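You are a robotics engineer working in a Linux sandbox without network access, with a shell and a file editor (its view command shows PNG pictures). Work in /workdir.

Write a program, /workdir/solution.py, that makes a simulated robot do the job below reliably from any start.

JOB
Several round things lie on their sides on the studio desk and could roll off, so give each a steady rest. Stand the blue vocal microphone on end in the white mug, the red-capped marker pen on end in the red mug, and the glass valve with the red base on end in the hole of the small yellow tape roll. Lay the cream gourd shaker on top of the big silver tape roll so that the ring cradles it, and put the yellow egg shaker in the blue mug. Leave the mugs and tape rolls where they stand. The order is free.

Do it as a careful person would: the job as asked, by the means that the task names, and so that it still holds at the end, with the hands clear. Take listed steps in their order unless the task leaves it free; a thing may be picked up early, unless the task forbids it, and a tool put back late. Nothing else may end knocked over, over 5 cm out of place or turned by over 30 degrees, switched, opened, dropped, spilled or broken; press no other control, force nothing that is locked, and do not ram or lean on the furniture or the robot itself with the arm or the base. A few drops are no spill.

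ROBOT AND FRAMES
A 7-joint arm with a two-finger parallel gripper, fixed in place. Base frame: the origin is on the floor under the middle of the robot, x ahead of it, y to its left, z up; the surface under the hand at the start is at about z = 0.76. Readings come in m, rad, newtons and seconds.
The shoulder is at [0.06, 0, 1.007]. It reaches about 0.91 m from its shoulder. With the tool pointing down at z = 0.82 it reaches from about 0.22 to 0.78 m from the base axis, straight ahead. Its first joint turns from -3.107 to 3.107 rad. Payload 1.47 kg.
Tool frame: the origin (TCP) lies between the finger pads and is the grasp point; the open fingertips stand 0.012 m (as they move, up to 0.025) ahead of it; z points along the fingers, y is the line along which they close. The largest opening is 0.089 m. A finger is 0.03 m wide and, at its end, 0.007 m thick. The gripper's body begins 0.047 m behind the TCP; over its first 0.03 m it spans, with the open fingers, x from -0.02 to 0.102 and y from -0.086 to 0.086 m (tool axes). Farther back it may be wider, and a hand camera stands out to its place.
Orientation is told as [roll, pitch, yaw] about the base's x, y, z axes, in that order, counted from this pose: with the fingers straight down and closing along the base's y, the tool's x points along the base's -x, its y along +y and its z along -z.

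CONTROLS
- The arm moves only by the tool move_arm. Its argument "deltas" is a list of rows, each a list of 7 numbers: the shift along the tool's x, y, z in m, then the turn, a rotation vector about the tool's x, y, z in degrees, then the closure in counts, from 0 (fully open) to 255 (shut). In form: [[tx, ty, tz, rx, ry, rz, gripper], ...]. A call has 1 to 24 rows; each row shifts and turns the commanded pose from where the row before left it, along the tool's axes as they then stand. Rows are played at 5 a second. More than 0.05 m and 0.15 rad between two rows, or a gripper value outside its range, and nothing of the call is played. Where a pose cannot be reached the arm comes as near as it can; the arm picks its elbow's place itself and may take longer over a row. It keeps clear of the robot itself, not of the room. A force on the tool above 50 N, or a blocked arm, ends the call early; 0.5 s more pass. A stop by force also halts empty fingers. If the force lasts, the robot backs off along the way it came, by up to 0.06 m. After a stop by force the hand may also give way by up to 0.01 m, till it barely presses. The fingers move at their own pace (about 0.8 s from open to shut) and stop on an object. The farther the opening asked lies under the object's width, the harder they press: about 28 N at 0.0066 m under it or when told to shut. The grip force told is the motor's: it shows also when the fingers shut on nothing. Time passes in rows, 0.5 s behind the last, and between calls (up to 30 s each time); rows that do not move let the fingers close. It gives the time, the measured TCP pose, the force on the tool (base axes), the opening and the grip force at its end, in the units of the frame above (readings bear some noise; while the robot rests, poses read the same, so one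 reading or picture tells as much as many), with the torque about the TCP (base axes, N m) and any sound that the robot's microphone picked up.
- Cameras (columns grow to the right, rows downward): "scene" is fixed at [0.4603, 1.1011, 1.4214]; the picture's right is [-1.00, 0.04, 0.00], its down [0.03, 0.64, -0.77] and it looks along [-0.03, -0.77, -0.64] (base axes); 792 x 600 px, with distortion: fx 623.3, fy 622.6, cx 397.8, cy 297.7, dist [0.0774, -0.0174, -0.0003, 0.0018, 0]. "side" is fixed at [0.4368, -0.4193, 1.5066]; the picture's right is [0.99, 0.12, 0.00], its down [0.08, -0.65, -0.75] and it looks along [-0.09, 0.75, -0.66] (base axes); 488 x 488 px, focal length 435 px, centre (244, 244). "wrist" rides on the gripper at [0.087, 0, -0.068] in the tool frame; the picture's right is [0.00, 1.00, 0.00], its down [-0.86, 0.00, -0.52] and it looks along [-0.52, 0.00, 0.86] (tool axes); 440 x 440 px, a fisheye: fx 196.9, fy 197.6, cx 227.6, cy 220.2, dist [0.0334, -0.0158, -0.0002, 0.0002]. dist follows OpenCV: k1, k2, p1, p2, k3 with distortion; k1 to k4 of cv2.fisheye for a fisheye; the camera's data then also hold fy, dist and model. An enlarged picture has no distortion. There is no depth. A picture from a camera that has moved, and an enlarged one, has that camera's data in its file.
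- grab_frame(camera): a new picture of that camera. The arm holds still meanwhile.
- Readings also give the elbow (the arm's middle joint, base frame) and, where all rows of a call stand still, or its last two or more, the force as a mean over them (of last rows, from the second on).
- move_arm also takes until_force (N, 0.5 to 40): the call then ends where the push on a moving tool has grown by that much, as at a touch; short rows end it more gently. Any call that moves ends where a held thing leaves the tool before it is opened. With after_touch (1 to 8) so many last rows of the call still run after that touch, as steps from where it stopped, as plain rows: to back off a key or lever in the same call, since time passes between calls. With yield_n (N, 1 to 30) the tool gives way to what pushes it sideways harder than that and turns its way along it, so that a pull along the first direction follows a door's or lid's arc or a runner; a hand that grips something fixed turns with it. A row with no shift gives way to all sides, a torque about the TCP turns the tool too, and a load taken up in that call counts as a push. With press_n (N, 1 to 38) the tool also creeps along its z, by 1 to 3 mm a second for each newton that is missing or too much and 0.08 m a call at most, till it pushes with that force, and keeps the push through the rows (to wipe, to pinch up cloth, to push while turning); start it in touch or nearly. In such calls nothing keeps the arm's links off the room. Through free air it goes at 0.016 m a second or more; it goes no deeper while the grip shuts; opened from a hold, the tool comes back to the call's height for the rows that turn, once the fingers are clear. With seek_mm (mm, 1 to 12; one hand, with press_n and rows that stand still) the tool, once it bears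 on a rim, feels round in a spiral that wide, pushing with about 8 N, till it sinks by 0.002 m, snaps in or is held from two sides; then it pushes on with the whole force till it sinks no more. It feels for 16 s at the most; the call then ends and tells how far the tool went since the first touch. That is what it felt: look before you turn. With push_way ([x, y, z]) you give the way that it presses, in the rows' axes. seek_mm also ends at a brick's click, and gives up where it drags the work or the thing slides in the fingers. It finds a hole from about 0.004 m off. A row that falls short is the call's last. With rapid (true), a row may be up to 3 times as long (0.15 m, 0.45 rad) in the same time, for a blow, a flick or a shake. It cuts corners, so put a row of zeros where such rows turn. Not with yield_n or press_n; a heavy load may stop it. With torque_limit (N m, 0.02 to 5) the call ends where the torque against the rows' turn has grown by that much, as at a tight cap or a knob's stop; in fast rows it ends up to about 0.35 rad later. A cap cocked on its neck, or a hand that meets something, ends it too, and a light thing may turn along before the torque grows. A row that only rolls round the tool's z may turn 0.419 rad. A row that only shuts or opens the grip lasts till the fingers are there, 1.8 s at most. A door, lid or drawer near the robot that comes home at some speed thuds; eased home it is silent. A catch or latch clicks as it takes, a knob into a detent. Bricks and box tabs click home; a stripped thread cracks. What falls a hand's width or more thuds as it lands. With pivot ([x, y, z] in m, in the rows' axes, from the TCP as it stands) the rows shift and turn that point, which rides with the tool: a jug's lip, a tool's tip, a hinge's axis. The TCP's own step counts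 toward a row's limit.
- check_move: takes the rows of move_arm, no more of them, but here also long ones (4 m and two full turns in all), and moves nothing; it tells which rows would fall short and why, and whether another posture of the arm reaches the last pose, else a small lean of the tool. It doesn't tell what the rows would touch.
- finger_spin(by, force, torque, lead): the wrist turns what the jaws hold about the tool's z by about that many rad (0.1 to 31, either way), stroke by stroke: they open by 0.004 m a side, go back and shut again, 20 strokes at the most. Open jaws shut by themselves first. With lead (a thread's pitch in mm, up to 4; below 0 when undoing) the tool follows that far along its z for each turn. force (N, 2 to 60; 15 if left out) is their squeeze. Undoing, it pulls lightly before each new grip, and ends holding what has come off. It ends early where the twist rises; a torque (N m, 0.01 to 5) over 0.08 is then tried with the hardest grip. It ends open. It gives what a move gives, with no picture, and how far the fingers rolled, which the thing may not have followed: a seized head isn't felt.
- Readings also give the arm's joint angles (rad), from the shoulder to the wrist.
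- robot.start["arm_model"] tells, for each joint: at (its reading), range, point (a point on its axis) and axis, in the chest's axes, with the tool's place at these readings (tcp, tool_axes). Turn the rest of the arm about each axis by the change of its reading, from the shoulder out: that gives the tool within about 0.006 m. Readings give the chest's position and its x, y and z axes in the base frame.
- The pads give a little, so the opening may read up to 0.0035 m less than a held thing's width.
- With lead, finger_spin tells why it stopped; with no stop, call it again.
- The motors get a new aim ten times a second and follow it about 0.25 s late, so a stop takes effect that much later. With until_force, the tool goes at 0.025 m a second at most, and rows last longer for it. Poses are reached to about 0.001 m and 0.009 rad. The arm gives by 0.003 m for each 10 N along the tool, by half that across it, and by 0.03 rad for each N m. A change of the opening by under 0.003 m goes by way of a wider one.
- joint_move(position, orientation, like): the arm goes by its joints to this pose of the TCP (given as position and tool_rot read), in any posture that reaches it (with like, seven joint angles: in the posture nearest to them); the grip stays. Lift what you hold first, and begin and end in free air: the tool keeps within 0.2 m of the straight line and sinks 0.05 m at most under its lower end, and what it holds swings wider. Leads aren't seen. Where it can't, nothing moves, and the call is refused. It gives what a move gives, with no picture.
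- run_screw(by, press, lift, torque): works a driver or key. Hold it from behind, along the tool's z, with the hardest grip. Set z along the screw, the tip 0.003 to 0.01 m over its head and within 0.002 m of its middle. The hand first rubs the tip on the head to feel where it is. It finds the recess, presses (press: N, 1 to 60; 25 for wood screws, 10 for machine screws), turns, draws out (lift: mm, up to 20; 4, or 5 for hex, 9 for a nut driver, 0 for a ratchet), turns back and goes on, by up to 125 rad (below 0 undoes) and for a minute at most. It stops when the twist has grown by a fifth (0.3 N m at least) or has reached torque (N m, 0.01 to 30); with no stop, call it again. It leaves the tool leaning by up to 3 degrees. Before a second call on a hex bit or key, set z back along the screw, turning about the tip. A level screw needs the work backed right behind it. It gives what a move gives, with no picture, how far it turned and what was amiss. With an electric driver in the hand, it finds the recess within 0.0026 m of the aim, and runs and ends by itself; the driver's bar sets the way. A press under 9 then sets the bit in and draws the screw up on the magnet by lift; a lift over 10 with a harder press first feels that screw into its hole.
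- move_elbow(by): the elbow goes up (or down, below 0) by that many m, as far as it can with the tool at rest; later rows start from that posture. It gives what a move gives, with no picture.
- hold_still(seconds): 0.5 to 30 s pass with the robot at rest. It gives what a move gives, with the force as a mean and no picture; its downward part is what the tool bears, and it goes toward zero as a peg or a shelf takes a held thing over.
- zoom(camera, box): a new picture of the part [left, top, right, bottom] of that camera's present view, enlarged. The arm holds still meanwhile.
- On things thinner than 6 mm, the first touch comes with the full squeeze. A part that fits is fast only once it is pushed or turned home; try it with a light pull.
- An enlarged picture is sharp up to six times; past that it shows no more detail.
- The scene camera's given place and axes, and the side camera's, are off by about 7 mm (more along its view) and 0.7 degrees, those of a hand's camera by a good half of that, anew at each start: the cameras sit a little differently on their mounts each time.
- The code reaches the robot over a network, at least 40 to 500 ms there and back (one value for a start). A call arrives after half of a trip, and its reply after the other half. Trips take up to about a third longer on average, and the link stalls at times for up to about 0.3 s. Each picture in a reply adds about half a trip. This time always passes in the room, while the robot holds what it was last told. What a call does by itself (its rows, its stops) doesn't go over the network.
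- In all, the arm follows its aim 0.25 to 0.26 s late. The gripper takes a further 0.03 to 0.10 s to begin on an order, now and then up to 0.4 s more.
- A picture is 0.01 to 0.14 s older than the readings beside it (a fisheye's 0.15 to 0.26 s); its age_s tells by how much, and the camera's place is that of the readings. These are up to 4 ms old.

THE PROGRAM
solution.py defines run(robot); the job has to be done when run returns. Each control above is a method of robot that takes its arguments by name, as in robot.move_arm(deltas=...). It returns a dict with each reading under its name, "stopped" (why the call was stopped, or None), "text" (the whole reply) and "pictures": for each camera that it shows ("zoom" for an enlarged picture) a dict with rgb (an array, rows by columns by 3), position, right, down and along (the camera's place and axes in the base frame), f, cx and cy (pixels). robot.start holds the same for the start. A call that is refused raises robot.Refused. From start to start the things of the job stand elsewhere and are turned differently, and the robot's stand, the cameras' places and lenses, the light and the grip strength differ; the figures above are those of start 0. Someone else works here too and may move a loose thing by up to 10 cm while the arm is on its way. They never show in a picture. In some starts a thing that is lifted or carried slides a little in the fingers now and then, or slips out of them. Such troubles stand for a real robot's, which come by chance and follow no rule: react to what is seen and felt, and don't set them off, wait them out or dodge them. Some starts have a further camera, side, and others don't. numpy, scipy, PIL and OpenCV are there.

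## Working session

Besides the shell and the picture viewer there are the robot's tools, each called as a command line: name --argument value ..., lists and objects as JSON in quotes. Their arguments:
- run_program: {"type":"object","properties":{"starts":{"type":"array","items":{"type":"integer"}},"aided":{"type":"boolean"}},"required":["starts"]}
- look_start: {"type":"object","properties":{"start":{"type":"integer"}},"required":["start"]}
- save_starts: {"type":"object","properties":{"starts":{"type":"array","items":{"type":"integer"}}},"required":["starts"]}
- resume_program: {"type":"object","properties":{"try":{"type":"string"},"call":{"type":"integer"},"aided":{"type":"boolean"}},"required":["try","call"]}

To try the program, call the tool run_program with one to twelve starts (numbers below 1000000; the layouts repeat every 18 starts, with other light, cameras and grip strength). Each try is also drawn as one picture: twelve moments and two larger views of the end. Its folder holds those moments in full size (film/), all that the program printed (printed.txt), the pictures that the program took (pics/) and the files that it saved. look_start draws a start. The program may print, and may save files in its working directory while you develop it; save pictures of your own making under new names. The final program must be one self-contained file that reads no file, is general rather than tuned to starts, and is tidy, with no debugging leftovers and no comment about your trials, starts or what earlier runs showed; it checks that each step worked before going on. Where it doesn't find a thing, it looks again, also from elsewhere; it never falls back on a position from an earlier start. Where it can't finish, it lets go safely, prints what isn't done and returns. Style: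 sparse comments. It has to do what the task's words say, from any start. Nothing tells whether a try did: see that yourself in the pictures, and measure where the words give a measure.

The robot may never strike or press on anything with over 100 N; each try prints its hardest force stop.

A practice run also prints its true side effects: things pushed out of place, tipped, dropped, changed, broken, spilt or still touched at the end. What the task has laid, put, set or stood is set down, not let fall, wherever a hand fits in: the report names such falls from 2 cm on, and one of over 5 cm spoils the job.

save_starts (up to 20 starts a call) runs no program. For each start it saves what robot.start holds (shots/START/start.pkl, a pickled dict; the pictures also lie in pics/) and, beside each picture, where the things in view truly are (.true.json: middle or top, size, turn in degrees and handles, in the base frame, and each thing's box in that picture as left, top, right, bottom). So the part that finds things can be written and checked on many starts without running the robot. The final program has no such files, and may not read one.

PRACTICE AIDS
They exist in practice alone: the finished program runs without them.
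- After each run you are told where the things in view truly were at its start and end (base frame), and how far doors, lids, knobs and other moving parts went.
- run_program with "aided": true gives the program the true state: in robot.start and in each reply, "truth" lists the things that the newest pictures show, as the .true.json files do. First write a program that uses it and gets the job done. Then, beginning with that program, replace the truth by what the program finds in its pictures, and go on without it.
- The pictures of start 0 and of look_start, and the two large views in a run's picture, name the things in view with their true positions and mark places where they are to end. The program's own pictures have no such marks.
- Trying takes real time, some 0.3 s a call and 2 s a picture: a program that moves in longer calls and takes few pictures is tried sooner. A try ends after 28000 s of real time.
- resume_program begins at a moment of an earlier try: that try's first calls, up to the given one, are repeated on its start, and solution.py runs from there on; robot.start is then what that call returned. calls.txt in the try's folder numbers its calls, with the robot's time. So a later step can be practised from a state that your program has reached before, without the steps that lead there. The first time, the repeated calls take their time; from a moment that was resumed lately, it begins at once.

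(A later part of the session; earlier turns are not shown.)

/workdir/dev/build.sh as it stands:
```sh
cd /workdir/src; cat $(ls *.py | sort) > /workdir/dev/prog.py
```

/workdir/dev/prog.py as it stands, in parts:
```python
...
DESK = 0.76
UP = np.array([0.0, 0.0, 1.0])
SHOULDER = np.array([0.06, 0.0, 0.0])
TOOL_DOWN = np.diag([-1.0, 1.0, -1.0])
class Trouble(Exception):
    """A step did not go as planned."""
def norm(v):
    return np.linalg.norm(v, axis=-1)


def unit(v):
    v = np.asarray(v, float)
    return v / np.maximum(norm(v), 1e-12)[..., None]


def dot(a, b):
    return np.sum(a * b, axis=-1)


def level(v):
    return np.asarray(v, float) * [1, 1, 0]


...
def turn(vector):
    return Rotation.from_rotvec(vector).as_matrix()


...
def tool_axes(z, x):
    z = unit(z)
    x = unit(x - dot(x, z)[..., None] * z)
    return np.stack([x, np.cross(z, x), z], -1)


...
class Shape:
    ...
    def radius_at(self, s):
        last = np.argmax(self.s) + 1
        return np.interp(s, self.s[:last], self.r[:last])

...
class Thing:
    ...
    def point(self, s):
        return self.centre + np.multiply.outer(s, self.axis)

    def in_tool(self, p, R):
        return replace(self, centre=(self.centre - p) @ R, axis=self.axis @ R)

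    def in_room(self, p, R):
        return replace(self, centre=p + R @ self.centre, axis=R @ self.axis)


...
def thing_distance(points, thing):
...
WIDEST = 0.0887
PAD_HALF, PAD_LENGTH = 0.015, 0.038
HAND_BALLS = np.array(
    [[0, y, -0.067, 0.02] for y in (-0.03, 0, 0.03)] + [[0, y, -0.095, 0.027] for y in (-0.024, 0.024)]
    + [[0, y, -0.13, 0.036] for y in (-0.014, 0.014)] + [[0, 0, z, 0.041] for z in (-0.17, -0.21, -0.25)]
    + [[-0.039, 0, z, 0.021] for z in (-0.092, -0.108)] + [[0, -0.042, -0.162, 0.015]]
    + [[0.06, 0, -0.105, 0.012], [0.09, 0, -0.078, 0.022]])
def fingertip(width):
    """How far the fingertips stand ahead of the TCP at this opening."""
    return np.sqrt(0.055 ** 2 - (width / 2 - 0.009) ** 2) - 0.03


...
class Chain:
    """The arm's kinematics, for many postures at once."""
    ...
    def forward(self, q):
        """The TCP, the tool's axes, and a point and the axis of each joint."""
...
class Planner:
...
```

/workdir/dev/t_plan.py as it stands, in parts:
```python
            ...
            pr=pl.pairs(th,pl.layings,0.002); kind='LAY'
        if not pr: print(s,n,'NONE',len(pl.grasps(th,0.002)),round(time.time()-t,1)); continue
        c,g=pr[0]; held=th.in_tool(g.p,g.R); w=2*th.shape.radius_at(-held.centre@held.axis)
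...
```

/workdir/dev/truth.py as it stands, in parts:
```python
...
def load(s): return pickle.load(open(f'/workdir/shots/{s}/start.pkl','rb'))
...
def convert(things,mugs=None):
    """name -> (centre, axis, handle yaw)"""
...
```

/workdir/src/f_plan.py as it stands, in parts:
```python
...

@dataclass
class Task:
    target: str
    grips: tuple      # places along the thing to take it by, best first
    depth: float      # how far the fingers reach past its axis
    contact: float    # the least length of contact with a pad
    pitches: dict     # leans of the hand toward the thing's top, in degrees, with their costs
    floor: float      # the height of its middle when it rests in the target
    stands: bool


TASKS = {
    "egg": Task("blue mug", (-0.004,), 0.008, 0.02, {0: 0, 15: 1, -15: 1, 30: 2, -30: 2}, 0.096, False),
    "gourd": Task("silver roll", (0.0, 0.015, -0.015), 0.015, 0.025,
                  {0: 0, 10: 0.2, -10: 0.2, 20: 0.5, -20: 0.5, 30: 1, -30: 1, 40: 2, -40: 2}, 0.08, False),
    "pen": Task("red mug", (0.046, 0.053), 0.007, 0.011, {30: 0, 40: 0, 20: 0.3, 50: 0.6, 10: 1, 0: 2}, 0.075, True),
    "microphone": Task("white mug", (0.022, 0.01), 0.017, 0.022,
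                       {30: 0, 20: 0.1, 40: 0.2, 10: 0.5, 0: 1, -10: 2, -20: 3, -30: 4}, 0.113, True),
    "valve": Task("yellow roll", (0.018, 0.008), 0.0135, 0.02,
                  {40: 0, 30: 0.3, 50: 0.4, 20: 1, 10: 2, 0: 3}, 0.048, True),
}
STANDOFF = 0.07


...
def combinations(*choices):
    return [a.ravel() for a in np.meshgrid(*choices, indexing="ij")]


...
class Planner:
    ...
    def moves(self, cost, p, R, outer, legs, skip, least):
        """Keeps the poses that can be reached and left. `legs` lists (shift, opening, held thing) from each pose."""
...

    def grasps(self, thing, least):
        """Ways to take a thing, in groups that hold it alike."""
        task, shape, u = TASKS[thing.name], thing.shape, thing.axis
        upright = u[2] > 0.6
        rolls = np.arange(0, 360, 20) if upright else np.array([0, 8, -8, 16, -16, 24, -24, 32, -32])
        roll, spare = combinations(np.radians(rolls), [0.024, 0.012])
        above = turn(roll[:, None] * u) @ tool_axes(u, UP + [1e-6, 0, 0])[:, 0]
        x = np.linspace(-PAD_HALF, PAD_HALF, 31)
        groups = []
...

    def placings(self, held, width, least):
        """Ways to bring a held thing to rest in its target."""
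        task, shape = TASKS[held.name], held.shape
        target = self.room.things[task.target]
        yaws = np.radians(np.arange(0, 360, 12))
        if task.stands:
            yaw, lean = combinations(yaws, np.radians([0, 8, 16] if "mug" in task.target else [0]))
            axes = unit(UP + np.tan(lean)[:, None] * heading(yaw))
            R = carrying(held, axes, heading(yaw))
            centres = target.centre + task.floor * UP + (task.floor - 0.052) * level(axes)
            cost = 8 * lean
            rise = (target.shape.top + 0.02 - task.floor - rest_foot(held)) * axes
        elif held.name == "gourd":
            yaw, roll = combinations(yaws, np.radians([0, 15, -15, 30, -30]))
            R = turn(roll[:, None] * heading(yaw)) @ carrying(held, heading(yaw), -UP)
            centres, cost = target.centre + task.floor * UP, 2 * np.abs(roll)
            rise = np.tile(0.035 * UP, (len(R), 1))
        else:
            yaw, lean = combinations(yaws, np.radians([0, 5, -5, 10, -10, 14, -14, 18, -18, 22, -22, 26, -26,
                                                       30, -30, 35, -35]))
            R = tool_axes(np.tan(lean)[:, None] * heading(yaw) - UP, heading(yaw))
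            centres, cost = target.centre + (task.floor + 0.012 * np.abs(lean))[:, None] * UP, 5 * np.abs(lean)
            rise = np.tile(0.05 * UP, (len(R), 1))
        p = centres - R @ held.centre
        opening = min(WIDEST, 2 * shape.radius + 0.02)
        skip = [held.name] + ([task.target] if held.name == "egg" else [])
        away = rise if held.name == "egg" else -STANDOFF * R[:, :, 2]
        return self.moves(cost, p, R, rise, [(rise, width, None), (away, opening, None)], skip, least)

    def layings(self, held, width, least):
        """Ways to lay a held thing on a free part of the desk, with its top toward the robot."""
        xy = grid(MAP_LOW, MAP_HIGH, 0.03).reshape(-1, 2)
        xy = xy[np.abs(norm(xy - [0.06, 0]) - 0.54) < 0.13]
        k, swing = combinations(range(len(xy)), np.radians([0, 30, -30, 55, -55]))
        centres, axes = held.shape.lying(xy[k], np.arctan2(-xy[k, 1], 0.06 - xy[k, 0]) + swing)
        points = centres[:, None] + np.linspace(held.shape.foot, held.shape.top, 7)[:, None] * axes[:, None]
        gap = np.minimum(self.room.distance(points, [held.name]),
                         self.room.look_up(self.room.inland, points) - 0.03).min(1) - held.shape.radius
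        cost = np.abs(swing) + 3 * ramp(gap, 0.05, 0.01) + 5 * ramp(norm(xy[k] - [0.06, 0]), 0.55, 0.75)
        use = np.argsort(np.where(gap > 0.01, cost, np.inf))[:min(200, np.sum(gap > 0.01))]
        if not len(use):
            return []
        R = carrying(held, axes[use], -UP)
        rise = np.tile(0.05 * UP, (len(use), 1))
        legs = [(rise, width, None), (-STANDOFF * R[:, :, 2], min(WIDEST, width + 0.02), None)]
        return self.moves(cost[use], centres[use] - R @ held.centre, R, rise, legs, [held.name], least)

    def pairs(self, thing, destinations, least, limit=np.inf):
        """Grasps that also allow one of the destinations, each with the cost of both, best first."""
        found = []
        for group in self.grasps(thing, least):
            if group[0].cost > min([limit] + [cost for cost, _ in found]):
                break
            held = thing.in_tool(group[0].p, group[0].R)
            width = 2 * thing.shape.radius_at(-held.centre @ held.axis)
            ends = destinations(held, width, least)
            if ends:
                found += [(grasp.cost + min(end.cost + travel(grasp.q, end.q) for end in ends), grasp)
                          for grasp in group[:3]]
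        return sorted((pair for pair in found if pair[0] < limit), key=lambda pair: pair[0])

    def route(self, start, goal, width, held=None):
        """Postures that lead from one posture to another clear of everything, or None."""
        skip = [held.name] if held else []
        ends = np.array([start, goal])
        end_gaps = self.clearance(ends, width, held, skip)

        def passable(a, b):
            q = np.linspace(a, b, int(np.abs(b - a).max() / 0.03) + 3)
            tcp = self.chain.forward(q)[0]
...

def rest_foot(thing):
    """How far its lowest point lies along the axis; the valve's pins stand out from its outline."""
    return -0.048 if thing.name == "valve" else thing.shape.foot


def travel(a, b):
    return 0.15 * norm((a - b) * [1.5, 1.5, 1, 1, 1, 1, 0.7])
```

View /workdir/v/a.png

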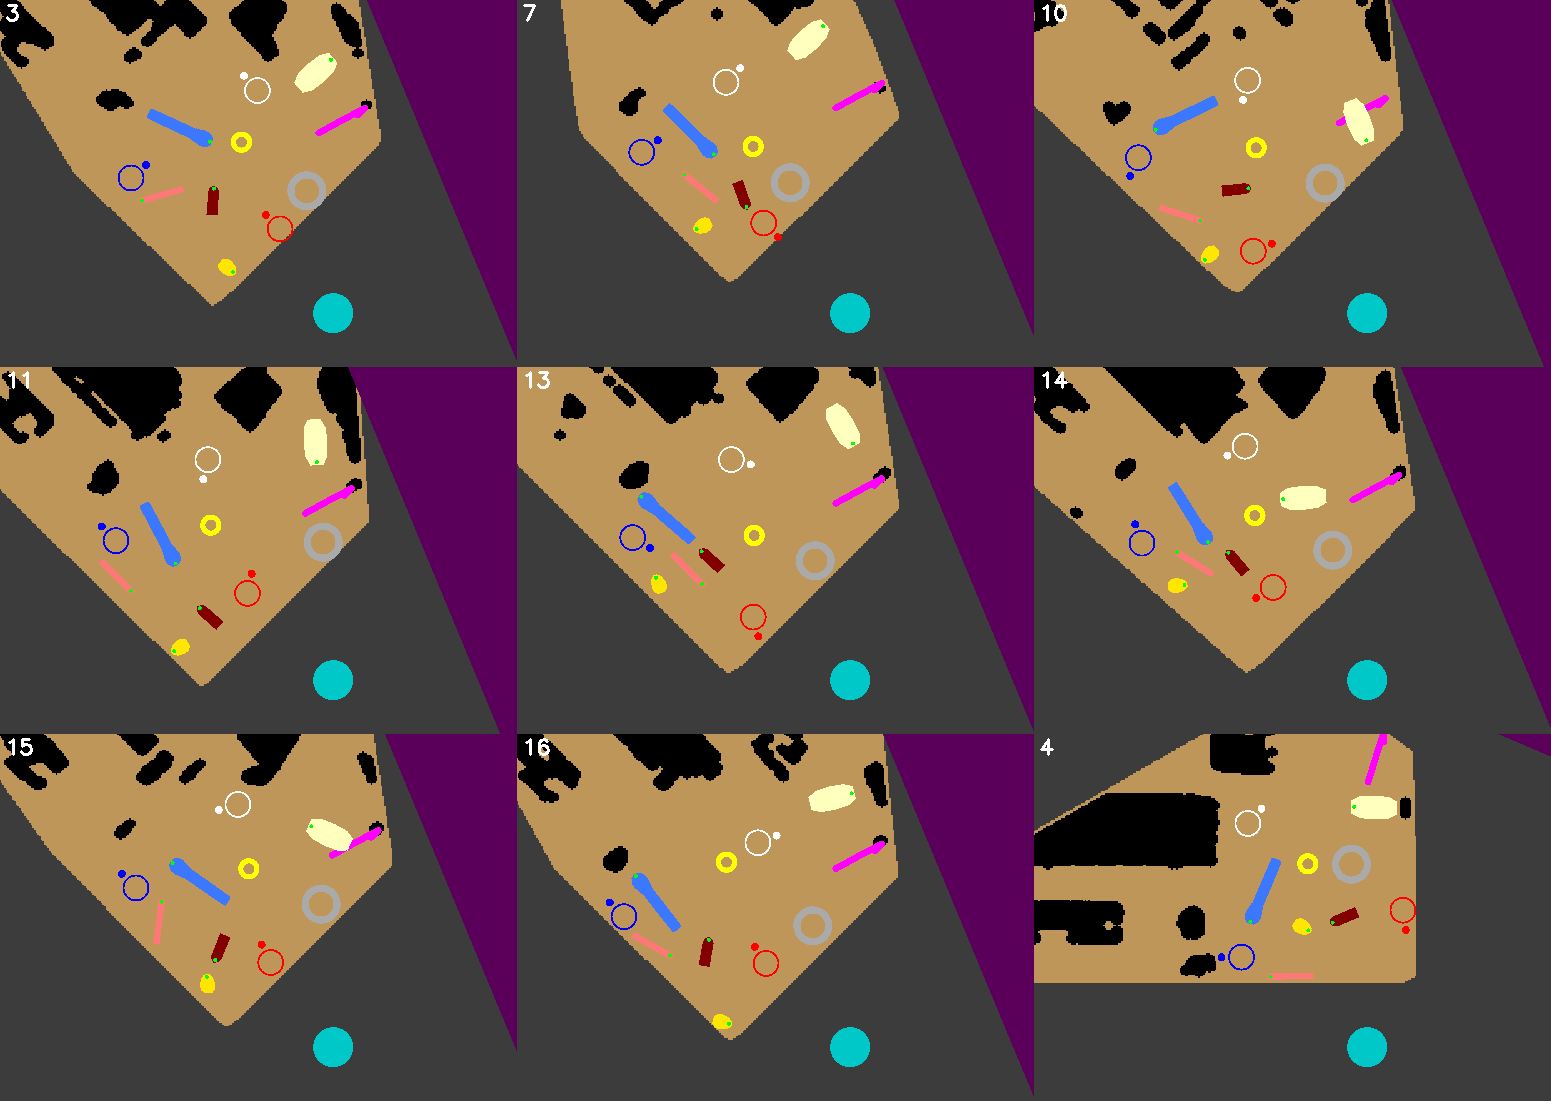

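```bash
cd /workdir; export OPENBLAS_NUM_THREADS=1; python3 - <<'E'
f='src/f_plan.py'; s=open(f).read()
a=s.index("@dataclass\nclass Task"); b=s.index("STANDOFF = ")
s=s[:a]+'''@dataclass
class Task:
    target: str
    grips: dict       # places along the thing to take it by, with their costs
    pitches: dict     # leans of the hand toward the thing's nearer end, in degrees, with their costs
    depth: float      # how far the fingers reach past its axis
    contact: float    # the least length of contact with a pad
    floor: float      # the height of its middle when it rests in the target
    stands: bool


TASKS = {
    "egg": Task("blue mug", {-0.004: 0}, {0: 0, 15: 1, -15: 1, 30: 2, -30: 2}, 0.008, 0.02, 0.096, False),
    "gourd": Task("silver roll", {0.001: 0, -0.001: 0, 0.015: 0.6, -0.015: 0.6, 0.028: 1.5, -0.028: 1.5},
                  {0: 0, 10: 0.2, 20: 0.5, 30: 1, 40: 1.7, 50: 2.5, 60: 3.3}, 0.015, 0.022, 0.08, False),
    "pen": Task("red mug", {0.046: 0, 0.053: 0.5, -0.046: 2, -0.053: 2.5, 0.0: 5},
                {30: 0, 40: 0, 20: 0.3, 50: 0.6, 10: 1, 0: 2}, 0.007, 0.011, 0.075, True),
    "microphone": Task("white mug", {0.022: 0, 0.01: 0.5},
                       {30: 0, 20: 0.1, 40: 0.2, 10: 0.5, 0: 1, -10: 2, -20: 3, -30: 4}, 0.017, 0.022, 0.113, True),
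    "valve": Task("yellow roll", {0.018: 0, 0.008: 0.5, 0.0: 2},
                  {40: 0, 30: 0.3, 50: 0.4, 20: 1, 10: 2, 0: 3, -20: 4}, 0.0135, 0.02, 0.048, True),
}
'''+s[b:]
a=s.index("    def grasps(self"); b=s.index("    def placings(self")
s=s[:a]+'''    def grasps(self, thing, place, pitch, flip, least):
        """Ways to take a thing that all hold it alike, best first."""
        task, shape, u = TASKS[thing.name], thing.shape, thing.axis
        upright = abs(u[2]) > 0.6
        rolls = np.arange(0, 360, 20) if upright else np.array([0, 8, -8, 16, -16, 24, -24, 32, -32])
        roll, spare = combinations(np.radians(rolls), [0.024, 0.012])
        above = turn(roll[:, None] * u) @ tool_axes(u, UP + [1e-6, 0, 0])[:, 0]
        sin, cos = np.sin(pitch), np.cos(pitch)
        R = tool_axes(-cos * above - sin * u, flip * (cos * u - sin * above))
        grip, width = thing.point(place), 2 * shape.radius_at(place)
        opening = np.minimum(width + spare, WIDEST)
        dip = np.maximum(*(np.abs(R[:, 2, 1]) * (w / 2 + 0.007) + fingertip(w) - fingertip(width)
                           for w in (width, opening)))
        room_below = (grip[2] - DESK - 0.002 - dip) / np.maximum(above[:, 2], 0.3)
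        depth = np.minimum(task.depth + (0 if task.stands else PAD_HALF * abs(sin)), room_below)
        x = np.linspace(-PAD_HALF, PAD_HALF, 31)
        behind = (depth[:, None] + sin * x - PAD_HALF * abs(sin)) / cos
        touch = (behind > 0.0015) & (behind < PAD_LENGTH)
        count = np.maximum(touch.sum(1), 1)
        p = (grip - (flip * dot(touch, x) / count)[:, None] * R[:, :, 0]
             - (fingertip(width) - dot(touch, behind) / count)[:, None] * R[:, :, 2])
        if (thing_distance(HAND_BALLS[:, :3], thing.in_tool(p[0], R[0])) - HAND_BALLS[:, 3]).min() < 0.003:
            return []
        firm = ((count - 1) * 0.001 / cos >= task.contact) & (depth > 0.5 * task.depth)
        cost = 0.7 * (spare < 0.02) + 2 * (1 - depth / depth.max()) + (0 if upright else 2 * np.abs(roll))
        found = []
        for w in np.unique(opening[firm]):
            use = firm & (opening == w)
            back = -STANDOFF * R[use, :, 2]
            lift = 0.03 * UP + (0 if upright else 0.2) * level(back)
            legs = [(back, w, None), (lift, width, None)]
            found += [replace(move, width=w) for move in
                      self.moves(cost[use], p[use], R[use], back, legs, [thing.name], least)]
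        return sorted(found, key=lambda move: move.cost)

'''+s[b:]
a=s.index("    def pairs(self"); b=s.index("    def route(self")
s=s[:a]+'''    def pairs(self, thing, destinations, least, limit=np.inf):
        """Grasps that also allow one of the destinations, each with the cost of both, best first."""
        task, found = TASKS[thing.name], []
        for base, place, pitch, flip in sorted(
                (a + b, place, np.radians(pitch if place >= 0 else -pitch), flip)
                for place, a in task.grips.items() for pitch, b in task.pitches.items() for flip in (1, -1)):
            bound = min([limit] + [cost + 0.3 for cost, _ in found])
            if base > bound:
                break
            group = [move for move in self.grasps(thing, place, pitch, flip, least)[:3] if base + move.cost < bound]
            ends = group and destinations(thing.in_tool(group[0].p, group[0].R), 2 * thing.shape.radius_at(place),
                                          least)
            if ends:
                found += [(base + grasp.cost + min(end.cost + travel(grasp.q, end.q) for end in ends), grasp)
                          for grasp in group]
        return sorted((pair for pair in found if pair[0] < limit), key=lambda pair: pair[0])

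'''+s[b:]
s=s.replace('''        yaws = np.radians(np.arange(0, 360, 12))
        if task.stands:
''','''        yaws = np.radians(np.arange(0, 360, 12))
        held = top_up(held)
        if task.stands:
''')
s=s.replace('''def rest_foot(thing):''','''def top_up(held):
    """The held thing with its axis toward the end that will be on top: the pen may stand on either."""
    return replace(held, axis=-held.axis) if held.name == "pen" and held.centre @ held.axis > 0 else held


def rest_foot(thing):''')
s=s.replace("xy - [0.06, 0]","xy - SHOULDER[:2]").replace("xy[k] - [0.06, 0]","xy[k] - SHOULDER[:2]").replace("0.06 - xy[k, 0]","SHOULDER[0] - xy[k, 0]")
open(f,'w').write(s)
E
sed -i "s/,len(pl.grasps(th,0.002))//" dev/t_plan.py
sh dev/build.sh; (python3 dev/t_plan.py 0 1 2 3 4 5 6 7 8 > /tmp/p1.txt &  python3 dev/t_plan.py 9 10 11 12 13 14 15 16 17 > /tmp/p2.txt; wait); cat /tmp/p1.txt /tmp/p2.txt | sed 's/\[.*\]//' | sort -k2,2 -s | awk '$5>2.9 || $3!="direct" || /None/'
```

```text
0 egg direct cost 3.4 g0.2 e2.8 tilt0 pitch0 s-4 w68 | place tilt30  route 2 t 4.6 0.1
6 egg direct cost 3.2 g0.4 e2.3 tilt0 pitch0 s-4 w68 | place tilt26  route 2 t 5.5 0.3
10 egg direct cost 3.3 g0.0 e3.1 tilt0 pitch-0 s-4 w68 | place tilt35  route 2 t 4.3 0.1
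1 gourd direct cost 4.8 g1.1 e1.2 tilt41 pitch40 s15 w89 | place tilt40  route 2 t 7.5 0.2
3 gourd direct cost 4.0 g1.3 e0.8 tilt34 pitch-30 s-16 w89 | place tilt30  route 2 t 11.6 0.2
7 gourd direct cost 4.9 g1.6 e0.8 tilt43 pitch-40 s-16 w89 | place tilt40  route 1 t 6.8 0.0
11 gourd direct cost 11.1 g6.3 e0.4 tilt54 pitch50 s29 w89 | place tilt50  route 5 t 7.3 2.5
13 gourd direct cost 11.0 g6.3 e0.3 tilt57 pitch50 s29 w89 | place tilt50  route None t 7.7 1.7
15 gourd direct cost 3.3 g1.7 e0.4 tilt38 pitch30 s5 w89 | place tilt30  route 2 t 15.6 0.1
16 gourd direct cost 4.4 g1.1 e0.8 tilt43 pitch-40 s-16 w89 | place tilt40  route 2 t 10.8 0.3
10 microphone direct cost 5.2 g2.4 e0.8 tilt24 pitch-0 s10 w56 | place tilt90  route 3 t 4.8 1.6
13 microphone direct cost 4.2 g1.0 e0.8 tilt15 pitch-10 s20 w56 | place tilt100  route 3 t 4.5 1.6
16 microphone direct cost 4.0 g1.4 e0.2 tilt20 pitch-10 s20 w56 | place tilt100  route 3 t 4.5 1.6
0 pen direct cost 3.2 g0.0 e0.4 tilt30 pitch-30 s-55 w41 | place tilt60  route 2 t 9.7 1.0
3 pen direct cost 3.2 g0.0 e0.4 tilt30 pitch-30 s-55 w41 | place tilt60  route 2 t 10.0 1.4
4 pen direct cost 3.3 g1.5 e0.5 tilt10 pitch10 s50 w42 | place tilt80  route 2 t 7.7 1.6
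7 pen direct cost 3.7 g0.0 e0.4 tilt10 pitch-10 s-50 w41 | place tilt80  route 3 t 7.7 1.4
14 pen direct cost 3.7 g0.0 e0.4 tilt10 pitch-10 s-50 w41 | place tilt80  route 3 t 5.9 2.0
15 pen direct cost 3.2 g0.0 e0.4 tilt30 pitch-30 s-55 w41 | place tilt60  route 2 t 11.6 1.3
7 valve LAY cost 3.8 g0.8 e0.0 tilt0 pitch0 s18 w55 | place tilt0  route 1 t 12.7 0.0
```

```bash
cd /workdir; export OPENBLAS_NUM_THREADS=1; cat > src/g_arm.py <<'E'
# ---------------------------------------------------------------- moving

class Arm:
    def __init__(self, robot):
        self.robot, self.chain, self.closure = robot, Chain(robot.start), 0
        self.note(robot.start)

    def note(self, reply):
        self.p = np.array(reply["position"])
        self.R = Rotation.from_euler("xyz", reply["tool_rot"]).as_matrix() @ TOOL_DOWN
        self.q, self.width = np.array(reply["joint angles"]), reply["grip_width"]
        return reply.get("stopped")

    def follow(self, poses, step=0.03, **options):
        """Moves in straight lines through the poses; tells why, if it stopped early."""
        poses = list(poses)
        while poses:
            rows, p, R = [], self.p, self.R
            while poses and len(rows) < 24:
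                shift, twist = (poses[0][0] - p) @ R, Rotation.from_matrix(R.T @ poses[0][1]).as_rotvec()
                count = int(max(norm(shift) / step, norm(twist) / (3.5 * step))) + 1
                rows.append([*(shift / count).tolist(), *np.degrees(twist / count).tolist(), self.closure])
                p, R = p + R @ shift / count, R @ turn(twist / count)
                if count == 1:
                    poses.pop(0)
            stopped = self.note(self.robot.move_arm(deltas=rows, **options))
            if stopped:
                return stopped
        return None

    def line(self, p, R=None, **options):
        return self.follow([(p, self.R if R is None else R)], **options)

    def settle(self, p, R):
        """Goes to a pose nearby, and then takes out what the arm fell short by."""
        for _ in range(3):
            stopped = self.line(p, R, step=0.015)
            if stopped or (norm(p - self.p) < 0.001 and np.abs(R - self.R).max() < 0.008):
                return stopped
        return None

    def sweep(self, goal, step):
        """Turns all joints evenly to a posture."""
        fine = np.linspace(self.q, goal, 200)
        p, R = self.chain.forward(fine)[:2]
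        effort = np.maximum(norm(np.diff(p, axis=0)), np.maximum(
            Rotation.from_matrix(R[1:] @ R[:-1].swapaxes(1, 2)).magnitude(), 0.8 * np.abs(fine[1] - fine[0]).max()) / 3.5)
        count = int(effort.sum() / (0.85 * step)) + 1
        picks = np.searchsorted(np.cumsum(effort), effort.sum() * (np.arange(count) + 0.999) / count) + 1
        return self.follow(zip(p[picks], R[picks]), step)

    def jump(self, goal):
        """Lets the arm go to a posture by its joints."""
        p, R = (a[0] for a in self.chain.forward(goal[None])[:2])
        angles = Rotation.from_matrix(R @ TOOL_DOWN).as_euler("xyz")
        try:
            return self.note(self.robot.joint_move(position=p.tolist(), orientation=angles.tolist(),
                                                   like=goal.tolist()))
        except self.robot.Refused as refusal:
            return str(refusal)

    def fingers(self, width):
        self.closure = int(np.clip((WIDEST - width) / 0.000348, 0, 255))
        self.note(self.robot.move_arm(deltas=[[0, 0, 0, 0, 0, 0, self.closure]]))

    def rest(self, seconds=0.5):
        self.note(self.robot.hold_still(seconds=seconds))


E
sh dev/build.sh
cat > dev/phys.py <<'E'
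import sys; sys.path.insert(0,'/workdir/dev')
from prog import *; import prog
import pickle,json,time
from truth import convert,dirv,load
NAMES={'egg':'egg shaker','gourd':'gourd shaker','pen':'marker pen','microphone':'vocal microphone','valve':'amplifier valve','yellow roll':'insulating tape','silver roll':'duct tape'}
def which(robot):
    rooms=pickle.load(open('/workdir/dev/rooms.pkl','rb')); T=convert(robot.start['truth'])
    return min(rooms,key=lambda r:sum(norm(r.things[n].centre-T[n][0]) for n in T))
class Phys:
    def __init__(s,robot):
        s.robot=robot; s.arm=Arm(robot); s.room=which(robot); s.pl=Planner(s.arm.chain,s.room)
        o=s.arm.note
        def note(r): s.r=r; return o(r)
        s.arm.note=note; s.r=robot.start
    def tr(s,n,look=False):
        r=s.robot.grab_frame(camera='scene') if look else s.r
        if 'mug' in n: return [(t['centre'],t['yaw'],t['tilt']) for t in r['truth'] if t['name']=='mug' and norm(level(t['centre']-s.room.things[n].centre))<.08]
        return [(t['centre'],t.get('yaw'),t.get('tilt'),t.get('foot_top_z')) for t in r['truth'] if t['name']==NAMES[n]]
    def travel(s,q,held=None,step=0.04):
        a=s.arm
        r=s.pl.route(a.q,q,a.width,held)
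        if r is None: print('NO ROUTE'); raise Trouble
        for g in r:
            st=a.sweep(g,step); print('  sweep',st,'dq',np.round(a.q-g,2),'t',s.r['clock'])
            if st: raise Trouble(st)
    def pick(s,n):
        a=s.arm; th=s.room.things[n]; g=s.pl.pairs(th,s.pl.placings,0.002)[0][1]
        held=th.in_tool(g.p,g.R); print(n,'held',np.round(held.centre,4),np.round(held.axis,2),'truth',s.tr(n))
        a.fingers(g.width); print('  open',g.width,a.width)
        s.travel(g.q); a.settle(g.outer,g.R)
        st=a.line(g.p,g.R,step=0.005,until_force=8); print('  approach',st,np.round(a.p-g.p,4),s.r['force'])
        a.fingers(0); print('  closed',a.width,s.r['gripper_force'],s.r['force'],s.tr(n))
        held=th.in_tool(a.p,a.R); held.centre[1]=0
        st=a.line(g.away,step=0.01); print('  lift',st,a.width,s.r['force'],s.tr(n),np.round(held.in_room(a.p,a.R).centre,3))
        return held
    def hover(s,held):
        a=s.arm
        e=min(s.pl.placings(held,a.width,0.0),key=lambda e:e.cost+travel(a.q,e.q))
        s.travel(e.q,held,0.03); a.settle(e.outer,e.R)
        print('  hover',a.width,s.tr(held.name),np.round(held.in_room(a.p,a.R).centre,4),np.round(held.in_room(a.p,a.R).axis,3),np.round(a.q,2))
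        return e
    def place(s,held,e,force=3,off=np.zeros(3)):
        a=s.arm; n=held.name; d=unit(e.p-e.outer)
        st=a.line(e.p+off-0.01*d,e.R,step=0.005,until_force=4); print('  down1',st,np.round(a.p-e.p,4))
        if not st: st=a.line(e.p+off+0.012*d,e.R,step=0.001,until_force=force); print('  down2',st,np.round(a.p-e.p,4),s.r['force'],s.tr(n))
        a.fingers(a.width+0.008); print('  rel',a.width,s.tr(n)); a.fingers(e.width); print('  rel2',a.width,s.tr(n))
        st=a.line(e.away,step=0.01); a.rest(1.5); print('  away',st,s.tr(n,True),s.tr(TASKS[n].target),s.r['clock'])
        s.room.things[n]=held.in_room(e.p,e.R)
E
cat > solution.py <<'E'
import sys; sys.path.insert(0,'/workdir/dev')
from phys import *
def run(robot):
    P=Phys(robot)
    for n in TASKS:
        try:
            held=P.pick(n); e=P.hover(held); P.place(held,e)
        except Trouble as t: print('TROUBLE',t); return
E
```

```text
(no output)
```

run_program --starts '[0]' --aided true

```text
start 0: the program ran to its end; ended at 207 s after 90 calls; force stops 0; side effects: none; picture: runs/008_start0/film.png
truly, at the start (base frame, m): gourd shaker middle [0.591, 0.084, 0.795], turned 128.0 degrees; duct tape middle [0.469, 0.249, 0.784], turned 99.0 degrees; egg shaker middle [0.171, 0.395, 0.781], turned -160.0 degrees; mug middle [0.523, 0.704, 0.807], turned 45.0 degrees; marker pen middle [0.428, 0.603, 0.769], turned 135.0 degrees; mug middle [0.264, 0.35, 0.807], turned 45.0 degrees; vocal microphone middle [0.549, 0.54, 0.784], turned -35.0 degrees; mug middle [0.773, 0.392, 0.807], turned -83.0 degrees; amplifier valve middle [0.342, 0.53, 0.775], turned 99.0 degrees; insulating tape middle [0.551, 0.369, 0.769], turned -34.0 degrees
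truly, at the end (base frame, m): gourd shaker middle [0.468, 0.244, 0.842], turned 169.0 degrees; duct tape middle [0.469, 0.249, 0.784], turned 99.0 degrees; egg shaker middle [0.509, 0.69, 0.791], turned 145.0 degrees; mug middle [0.52, 0.697, 0.807], turned 47.0 degrees; marker pen middle [0.249, 0.338, 0.834], turned -161.0 degrees; mug middle [0.264, 0.35, 0.807], turned 45.0 degrees; vocal microphone middle [0.766, 0.413, 0.872], turned 77.0 degrees; mug middle [0.773, 0.392, 0.807], turned -83.0 degrees; amplifier valve middle [0.55, 0.37, 0.807], turned 36.0 degrees; insulating tape middle [0.551, 0.369, 0.769], turned -34.0 degrees; desk writing board middle [0.463, 0.452, 0.679], slid to 0.0 (shut 0.0, open 0.32); computer mouse middle [0.68, 0.713, 0.777], turned -140.0 degrees; keyboard c six key middle [0.817, 0.579, 0.8], turned to -0.0 degrees (shut 0.0, open 2.0); keyboard b five key middle [0.829, 0.6, 0.8], turned to -0.0 degrees (shut 0.0, open 2.0); transport remote save button middle [0.852, 0.278, 0.788], slid to -0.0 (shut 0.0, open 0.004); keyboard a sharp five key middle [0.862, 0.587, 0.808], turned to -0.0 degrees (shut 0.0, open 2.0)
truly, parts that move: desk writing board slides from 0 (shut) to 320 (open) mm: 0 at the start, 0 to 0 on the way, 0 at the end; keyboard c six key turns from 0 (shut) to 2 (open) degrees: -0 at the start, -0 to -0 on the way, -0 at the end; keyboard b five key turns from 0 (shut) to 2 (open) degrees: -0 at the start, -0 to -0 on the way, -0 at the end; keyboard a five key turns from 0 (shut) to 2 (open) degrees: -0 at the start, -0 to -0 on the way, -0 at the end; keyboard g five key turns from 0 (shut) to 2 (open) degrees: -0 at the start, -0 to -0 on the way, -0 at the end; right gooseneck lamp switch turns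 from 0 (shut) to 38 (open) degrees: 38 at the start, 38 to 38 on the way, 38 at the end; transport remote save button slides from 0 (shut) to 4 (open) mm: -0 at the start, -0 to -0 on the way, -0 at the end; transport remote record button slides from 0 (shut) to 4 (open) mm: -0 at the start, -0 to -0 on the way, -0 at the end
57
  sweep None dq [ 0.06  0.02 -0.09 -0.03  0.06  0.03 -0.03] t 135.3
  sweep None dq [ 0.11 -0.   -0.14  0.01  0.13 -0.   -0.08] t 136.8
  approach None [ 0.0015 -0.0007  0.0008] [0.2, -0.3, 0.6]
  closed 0.0335 27.4 [-0.8, -0.1, 2.1] [([0.55, 0.539, 0.784], -35.0, 0, [0.759, 0.808])]
  lift None 0.0335 [0.6, -0.4, -3.0] [([0.545, 0.535, 0.812], -35.0, 0, [0.788, 0.836])] [0.545 0.535 0.809]
  sweep None dq [ 0.27  0.05 -0.54  0.03  0.43 -0.2  -0.08] t 152.7
  sweep None dq [ 0.28  0.07 -0.53  0.02  0.44 -0.21 -0.1 ] t 154.3
  hover 0.0335 [([0.767, 0.412, 0.979], 77.0, 88, [0.872, 1.086])] [0.7703 0.4112 0.9789] [-0.004  0.002  1.   ] [ 1.    0.92 -0.57  1.12 -0.98  0.63 -1.44]
  down1 None [-0.0002  0.0003  0.0107]
  down2 stopped in row 16: the force on the tool changed by as much as was asked; the commanded pose now lies on the row's line, as far along as the tool got [-0.0005  0.0011 -0.0008] [0.9, -0.6, -1.8] [([0.767, 0.413, 0.872], 77.0, 87, [0.766, 0.979])]
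  rel 0.0422 [([0.766, 0.413, 0.872], 77.0, 88, [0.766, 0.979])]
  rel2 0.068 [([0.766, 0.413, 0.872], 77.0, 88, [0.766, 0.979])]
  away None [([0.766, 0.413, 0.872], 77.0, 88, [0.766, 0.979])] [([0.773, 0.392, 0.807], -83.0, 0)] 170.2
valve held [-0.0169 -0.      0.0219] [ 0.94  0.   -0.34] truth [([0.342, 0.53, 0.775], 99.0, 0, [0.76, 0.791])]
  open 0.0546 0.0549
  sweep None dq [ 0.1   0.   -0.2   0.01  0.15  0.02 -0.07] t 180.2
  approach None [-0.0002 -0.0004 -0.001 ] [0.3, 0.4, 0.3]
  closed 0.0307 28.0 [-0.1, -1.2, -0.1] [([0.343, 0.53, 0.775], 99.0, 0, [0.759, 0.791])]
  lift None 0.0307 [0.0, 0.3, -0.8] [([0.347, 0.53, 0.805], 99.0, 0, [0.789, 0.821])] [0.346 0.53  0.806]
  sweep None dq [ 0.25  0.06 -0.45  0.02  0.29 -0.05 -0.16] t 190.5
  sweep None dq [ 0.54  0.23 -0.87  0.05  0.68 -0.33 -0.3 ] t 193.6
  hover 0.0307 [([0.551, 0.368, 0.847], 42.0, 90, [0.8, 0.895])] [0.551  0.3681 0.8466] [-0.002  0.004  1.   ] [ 1.59  1.13 -0.91  1.38 -0.4   1.25  1.99]
  down1 None [-0.0001 -0.0002  0.009 ]
  down2 stopped in row 7: the force on the tool changed by as much as was asked; the commanded pose now lies on the row's line, as far along as the tool got [0.0003 0.0011 0.0067] [0.4, -0.3, 0.8] [([0.552, 0.37, 0.815], 42.0, 90, [0.768, 0.863])]
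  rel 0.0396 [([0.55, 0.368, 0.814], 42.0, 89, [0.766, 0.863])]
  rel2 0.0515 [([0.549, 0.366, 0.813], 41.0, 87, [0.763, 0.863])]
  away None [([0.55, 0.37, 0.807], 36.0, 90, [0.76, 0.855])] [([0.551, 0.369, 0.769], -34.0, 0, [0.76, 0.779])] 206.4
```

```bash
cd /workdir; head -45 runs/008_start0/printed.txt | cut -c1-260
```

```text
egg held [ 0.004  -0.      0.0154] [ 1. -0. -0.] truth [([0.171, 0.395, 0.781], -160.0, 0, [0.76, 0.803])]
  open 0.068 0.0681
  sweep None dq [-0.01  0.    0.01 -0.    0.    0.   -0.  ] t 8.4
  approach None [0.     0.0008 0.0006] [0.4, 0.3, 0.9]
  closed 0.045 27.7 [-0.8, -0.9, 0.6] [([0.171, 0.395, 0.781], -160.0, 0, [0.76, 0.803])]
  lift None 0.045 [-0.6, -0.1, -0.3] [([0.171, 0.393, 0.811], -160.0, 0, [0.789, 0.832])] [0.171 0.393 0.811]
  sweep None dq [ 0.11  0.02 -0.15 -0.01  0.13  0.01 -0.08] t 20.6
  sweep None dq [ 0.07  0.   -0.16 -0.01  0.17  0.02 -0.06] t 22.6
  hover 0.045 [([0.509, 0.691, 0.913], 150.0, 31, [0.88, 0.945])] [0.509  0.6912 0.9128] [0.437 0.741 0.51 ] [ 1.06  0.98 -0.16  0.89  0.21  0.74 -0.14]
  down1 None [-0.0012  0.0003  0.0079]
  down2 stopped in row 14: the force on the tool changed by as much as was asked; the commanded pose now lies on the row's line, as far along as the tool got [ 0.0016  0.0004 -0.0041] [1.3, 0.3, -0.5] [([0.511, 0.691, 0.858], 151.0, 30, [0.826, 0.89])]
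  rel 0.0528 [([0.511, 0.693, 0.792], 146.0, 15, [0.763, 0.82])]
  rel2 0.0659 [([0.509, 0.691, 0.791], 145.0, 14, [0.764, 0.819])]
  away None [([0.509, 0.69, 0.791], 145.0, 14, [0.764, 0.819])] [([0.52, 0.697, 0.807], 47.0, 0)] 36.4
gourd held [ 0.001  -0.      0.0035] [ 1. -0. -0.] truth [([0.591, 0.084, 0.795], 128.0, 0, [0.76, 0.83])]
  open 0.0887 0.0887
  sweep None dq [ 0.02 -0.01 -0.02  0.01  0.   -0.   -0.  ] t 55.5
  sweep None dq [ 0.15  0.01 -0.15 -0.01  0.01  0.01  0.  ] t 57.2
  sweep None dq [ 0.14  0.   -0.14  0.    0.05  0.   -0.04] t 58.2
  approach None [-0.0008 -0.0015 -0.0001] [-0.6, 0.3, -0.1]
  closed 0.0754 27.5 [0.1, -0.8, 0.0] [([0.59, 0.083, 0.795], 128.0, 0, [0.76, 0.83])]
  lift None 0.0754 [-0.2, -0.6, -0.9] [([0.588, 0.082, 0.823], 128.0, 0, [0.788, 0.858])] [0.588 0.082 0.823]
  sweep None dq [-0.02 -0.    0.02 -0.    0.    0.   -0.  ] t 68.2
  sweep None dq [-0.03  0.01  0.03 -0.01 -0.01  0.    0.01] t 70.6
  hover 0.0754 [([0.469, 0.249, 0.876], 168.0, 16, [0.832, 0.919])] [0.4693 0.2491 0.8753] [-0.979  0.203  0.001] [ 0.52  0.14  0.03  2.14 -0.01  0.86 -2.38]
  down1 None [-0.0009  0.0014  0.0101]
  down2 stopped in row 9: the force on the tool changed by as much as was asked; the commanded pose now lies on the row's line, as far along as the tool got [0.     0.001  0.0038] [-0.1, -0.8, 0.5] [([0.469, 0.25, 0.844], 168.0, 16, [0.8, 0.888])]
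  rel 0.0843 [([0.468, 0.244, 0.842], 169.0, 4, [0.805, 0.88])]
  rel2 0.0889 [([0.468, 0.244, 0.842], 169.0, 4, [0.805, 0.88])]
  away None [([0.468, 0.244, 0.842], 169.0, 4, [0.805, 0.88])] [([0.469, 0.249, 0.784], 99.0, 0, [0.76, 0.808])] 82.3
pen held [ 0.0364 -0.      0.0466] [ 0.87 -0.    0.5 ] truth [([0.428, 0.603, 0.769], 135.0, 0, [0.76, 0.778])]
  open 0.0408 0.0409
  sweep None dq [-0.04  0.01  0.05 -0.01 -0.02  0.    0.01] t 94.5
  sweep None dq [-0.11  0.01  0.21  0.01 -0.17 -0.04  0.06] t 96.7
  approach None [-0.0002  0.0008  0.0012] [-0.3, -0.4, -0.2]
  closed 0.0167 28.0 [0.5, 0.2, 0.0] [([0.429, 0.603, 0.769], 136.0, 1, [0.76, 0.778])]
  lift None 0.0167 [-0.2, -0.5, -0.3] [([0.433, 0.598, 0.796], 136.0, 1, [0.787, 0.805])] [0.432 0.598 0.796]
  sweep None dq [ 0.08 -0.01 -0.11 -0.    0.04  0.02 -0.02] t 109.7
  sweep None dq [ 0.09  0.01 -0.13 -0.02  0.04  0.02 -0.05] t 111.8
  hover 0.0167 [([0.251, 0.337, 0.941], 99.0, 90, [0.873, 1.009])] [0.2504 0.337  0.9407] [ 0.006  0.003 -1.   ] [ 0.87  0.56 -0.12  1.36  0.42  2.2   0.39]
  down1 None [-0.0004  0.0005  0.0109]
  down2 stopped in row 15: the force on the tool changed by as much as was asked; the commanded pose now lies on the row's line, as far along as the tool got [-0.0006  0.     -0.0008] [0.5, 0.7, 1.9] [([0.25, 0.337, 0.835], 120.0, 90, [0.767, 0.902])]
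  rel 0.0248 [([0.249, 0.338, 0.834], -161.0, 90, [0.767, 0.902])]
  rel2 0.0376 [([0.249, 0.338, 0.834], -161.0, 90, [0.767, 0.902])]
  away None [([0.249, 0.338, 0.834], -161.0, 90, [0.767, 0.902])] [([0.264, 0.35, 0.807], 45.0, 0)] 127.7
```

View /workdir/runs/008_start0/film.png

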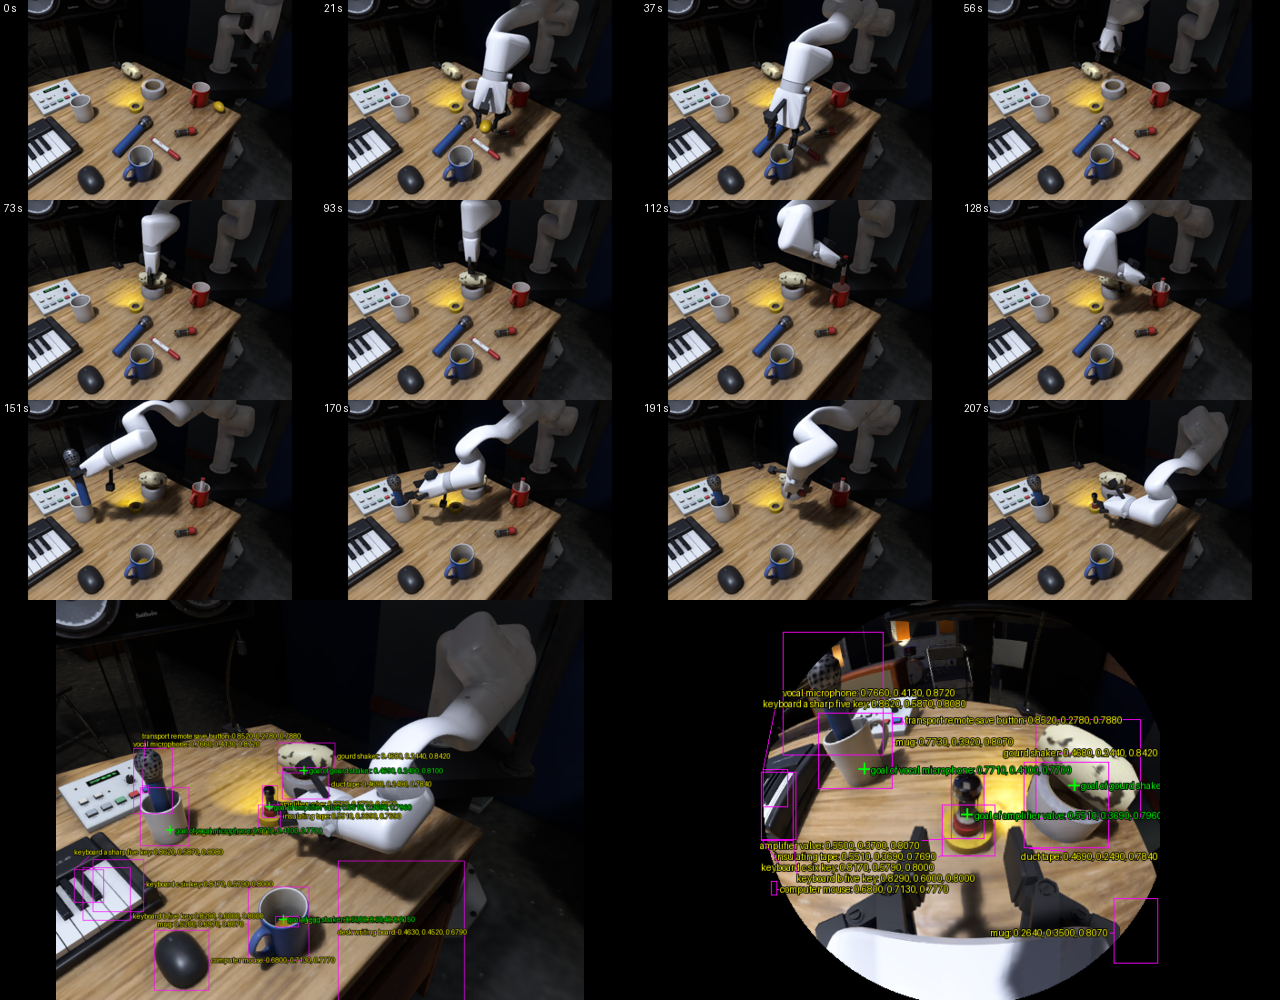

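```bash
cd /workdir; tail -16 runs/008_start0/calls.txt | cut -c1-200
cat > solution.py <<'E'
import sys; sys.path.insert(0,'/workdir/dev')
from phys import *
def run(robot):
    robot.start.setdefault('arm_model',load(0)['arm_model'])
    a=Arm(robot); last={}
    o=a.note
    def note(r): last['r']=r; return o(r)
    a.note=note
    def tr(n): return [(t['centre'],t['tilt']) for t in last['r']['truth'] if t['name']==NAMES[n]]
    print(robot.start.keys())
    a.closure=255; a.rest(); robot.grab_frame(camera='scene'); a.rest()
    p0=a.p.copy(); R=a.R; v=np.array(tr('valve')[0][0]); ring=np.array(tr('yellow roll')[0][0]); print(v,ring)
    seat=p0+level(ring-v)+UP*(0.807-v[2])
    for d in ([0,0],[1,0],[-1,0],[0,1],[0,-1],[2,0],[-2,0],[0,2],[0,-2],[3,0],[-3,0],[0,4],[0,-4],[6,0],[-6,0],[0,8],[0,0]):
        off=np.array([*d,0])/1000
        a.settle(seat+off+0.022*UP,R)
        st=a.line(seat+off-0.003*UP,R,step=0.0011,until_force=2)
        print(d,bool(st),np.round((a.p-seat)*1000,1),last['r']['force'],tr('valve'),tr('yellow roll'))
        a.line(a.p+0.015*UP,R,step=0.005)
E
```

```text
75 181.0 s move_arm
76 184.5 s move_arm
77 185.8 s move_arm
78 187.2 s move_arm
79 190.5 s move_arm
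80 193.6 s move_arm
81 194.4 s move_arm
82 195.3 s move_arm
83 196.2 s move_arm
84 198.0 s move_arm
85 200.1 s move_arm
86 201.2 s move_arm
87 202.2 s move_arm
88 204.3 s move_arm
89 206.4 s hold_still
90 206.6 s grab_frame
```

resume_program --try "008_start0" --call 83 --aided true

```text
start 0: the program did not end by itself; ended at 16508 s after 7201 calls; force stops 0; side effects: none; picture: runs/009_start0/film.png
truly, at the start (base frame, m): gourd shaker middle [0.591, 0.084, 0.795], turned 128.0 degrees; duct tape middle [0.469, 0.249, 0.784], turned 99.0 degrees; egg shaker middle [0.171, 0.395, 0.781], turned -160.0 degrees; mug middle [0.523, 0.704, 0.807], turned 45.0 degrees; marker pen middle [0.428, 0.603, 0.769], turned 135.0 degrees; mug middle [0.264, 0.35, 0.807], turned 45.0 degrees; vocal microphone middle [0.549, 0.54, 0.784], turned -35.0 degrees; mug middle [0.773, 0.392, 0.807], turned -83.0 degrees; amplifier valve middle [0.342, 0.53, 0.775], turned 99.0 degrees; insulating tape middle [0.551, 0.369, 0.769], turned -34.0 degrees
truly, at the end (base frame, m): gourd shaker middle [0.467, 0.243, 0.842], turned 168.0 degrees; duct tape middle [0.469, 0.249, 0.784], turned 99.0 degrees; egg shaker middle [0.515, 0.686, 0.788], turned 167.0 degrees; mug middle [0.52, 0.697, 0.807], turned 46.0 degrees; marker pen middle [0.251, 0.339, 0.834], turned -161.0 degrees; mug middle [0.264, 0.35, 0.807], turned 45.0 degrees; vocal microphone middle [0.524, 0.553, 0.783], turned -26.0 degrees; mug middle [0.773, 0.392, 0.807], turned -83.0 degrees; amplifier valve middle [0.342, 0.53, 0.775], turned 99.0 degrees; insulating tape middle [0.551, 0.369, 0.769], turned -34.0 degrees; keyboard c six key middle [0.817, 0.579, 0.8],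 turned to -0.0 degrees (shut 0.0, open 2.0); desk writing board middle [0.463, 0.452, 0.679], slid to 0.0 (shut 0.0, open 0.32); keyboard b five key middle [0.829, 0.6, 0.8], turned to -0.0 degrees (shut 0.0, open 2.0); keyboard a sharp five key middle [0.862, 0.587, 0.808], turned to -0.0 degrees (shut 0.0, open 2.0); transport remote save button middle [0.852, 0.278, 0.788], slid to -0.0 (shut 0.0, open 0.004); computer mouse middle [0.68, 0.713, 0.777], turned -140.0 degrees
truly, parts that move: desk writing board slides from 0 (shut) to 320 (open) mm: 0 at the start, 0 to 0 on the way, 0 at the end; keyboard c six key turns from 0 (shut) to 2 (open) degrees: -0 at the start, -0 to -0 on the way, -0 at the end; keyboard b five key turns from 0 (shut) to 2 (open) degrees: -0 at the start, -0 to -0 on the way, -0 at the end; keyboard a five key turns from 0 (shut) to 2 (open) degrees: -0 at the start, -0 to -0 on the way, -0 at the end; keyboard g five key turns from 0 (shut) to 2 (open) degrees: -0 at the start, -0 to -0 on the way, -0 at the end; right gooseneck lamp switch turns from 0 (shut) to 38 (open) degrees: 38 at the start, 38 to 38 on the way, 38 at the end; transport remote save button slides from 0 (shut) to 4 (open) mm: -0 at the start, -0 to -0 on the way, -0 at the end; transport remote record button slides from 0 (shut) to 4 (open) mm: -0 at the start, -0 to -0 on the way, -0 at the end
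dict_keys(['stopped', 'text', 'clock', 'position', 'tool_rot', 'force', 'torque', 'grip_width', 'gripper_force', 'joint angles', 'elbow', "joints allow a turn about the tool's z of", 'chest position', 'chest axes', 'truth', 'pictures', 'arm_model'])
[0.342 0.53  0.775] [0.551 0.369 0.769]
```

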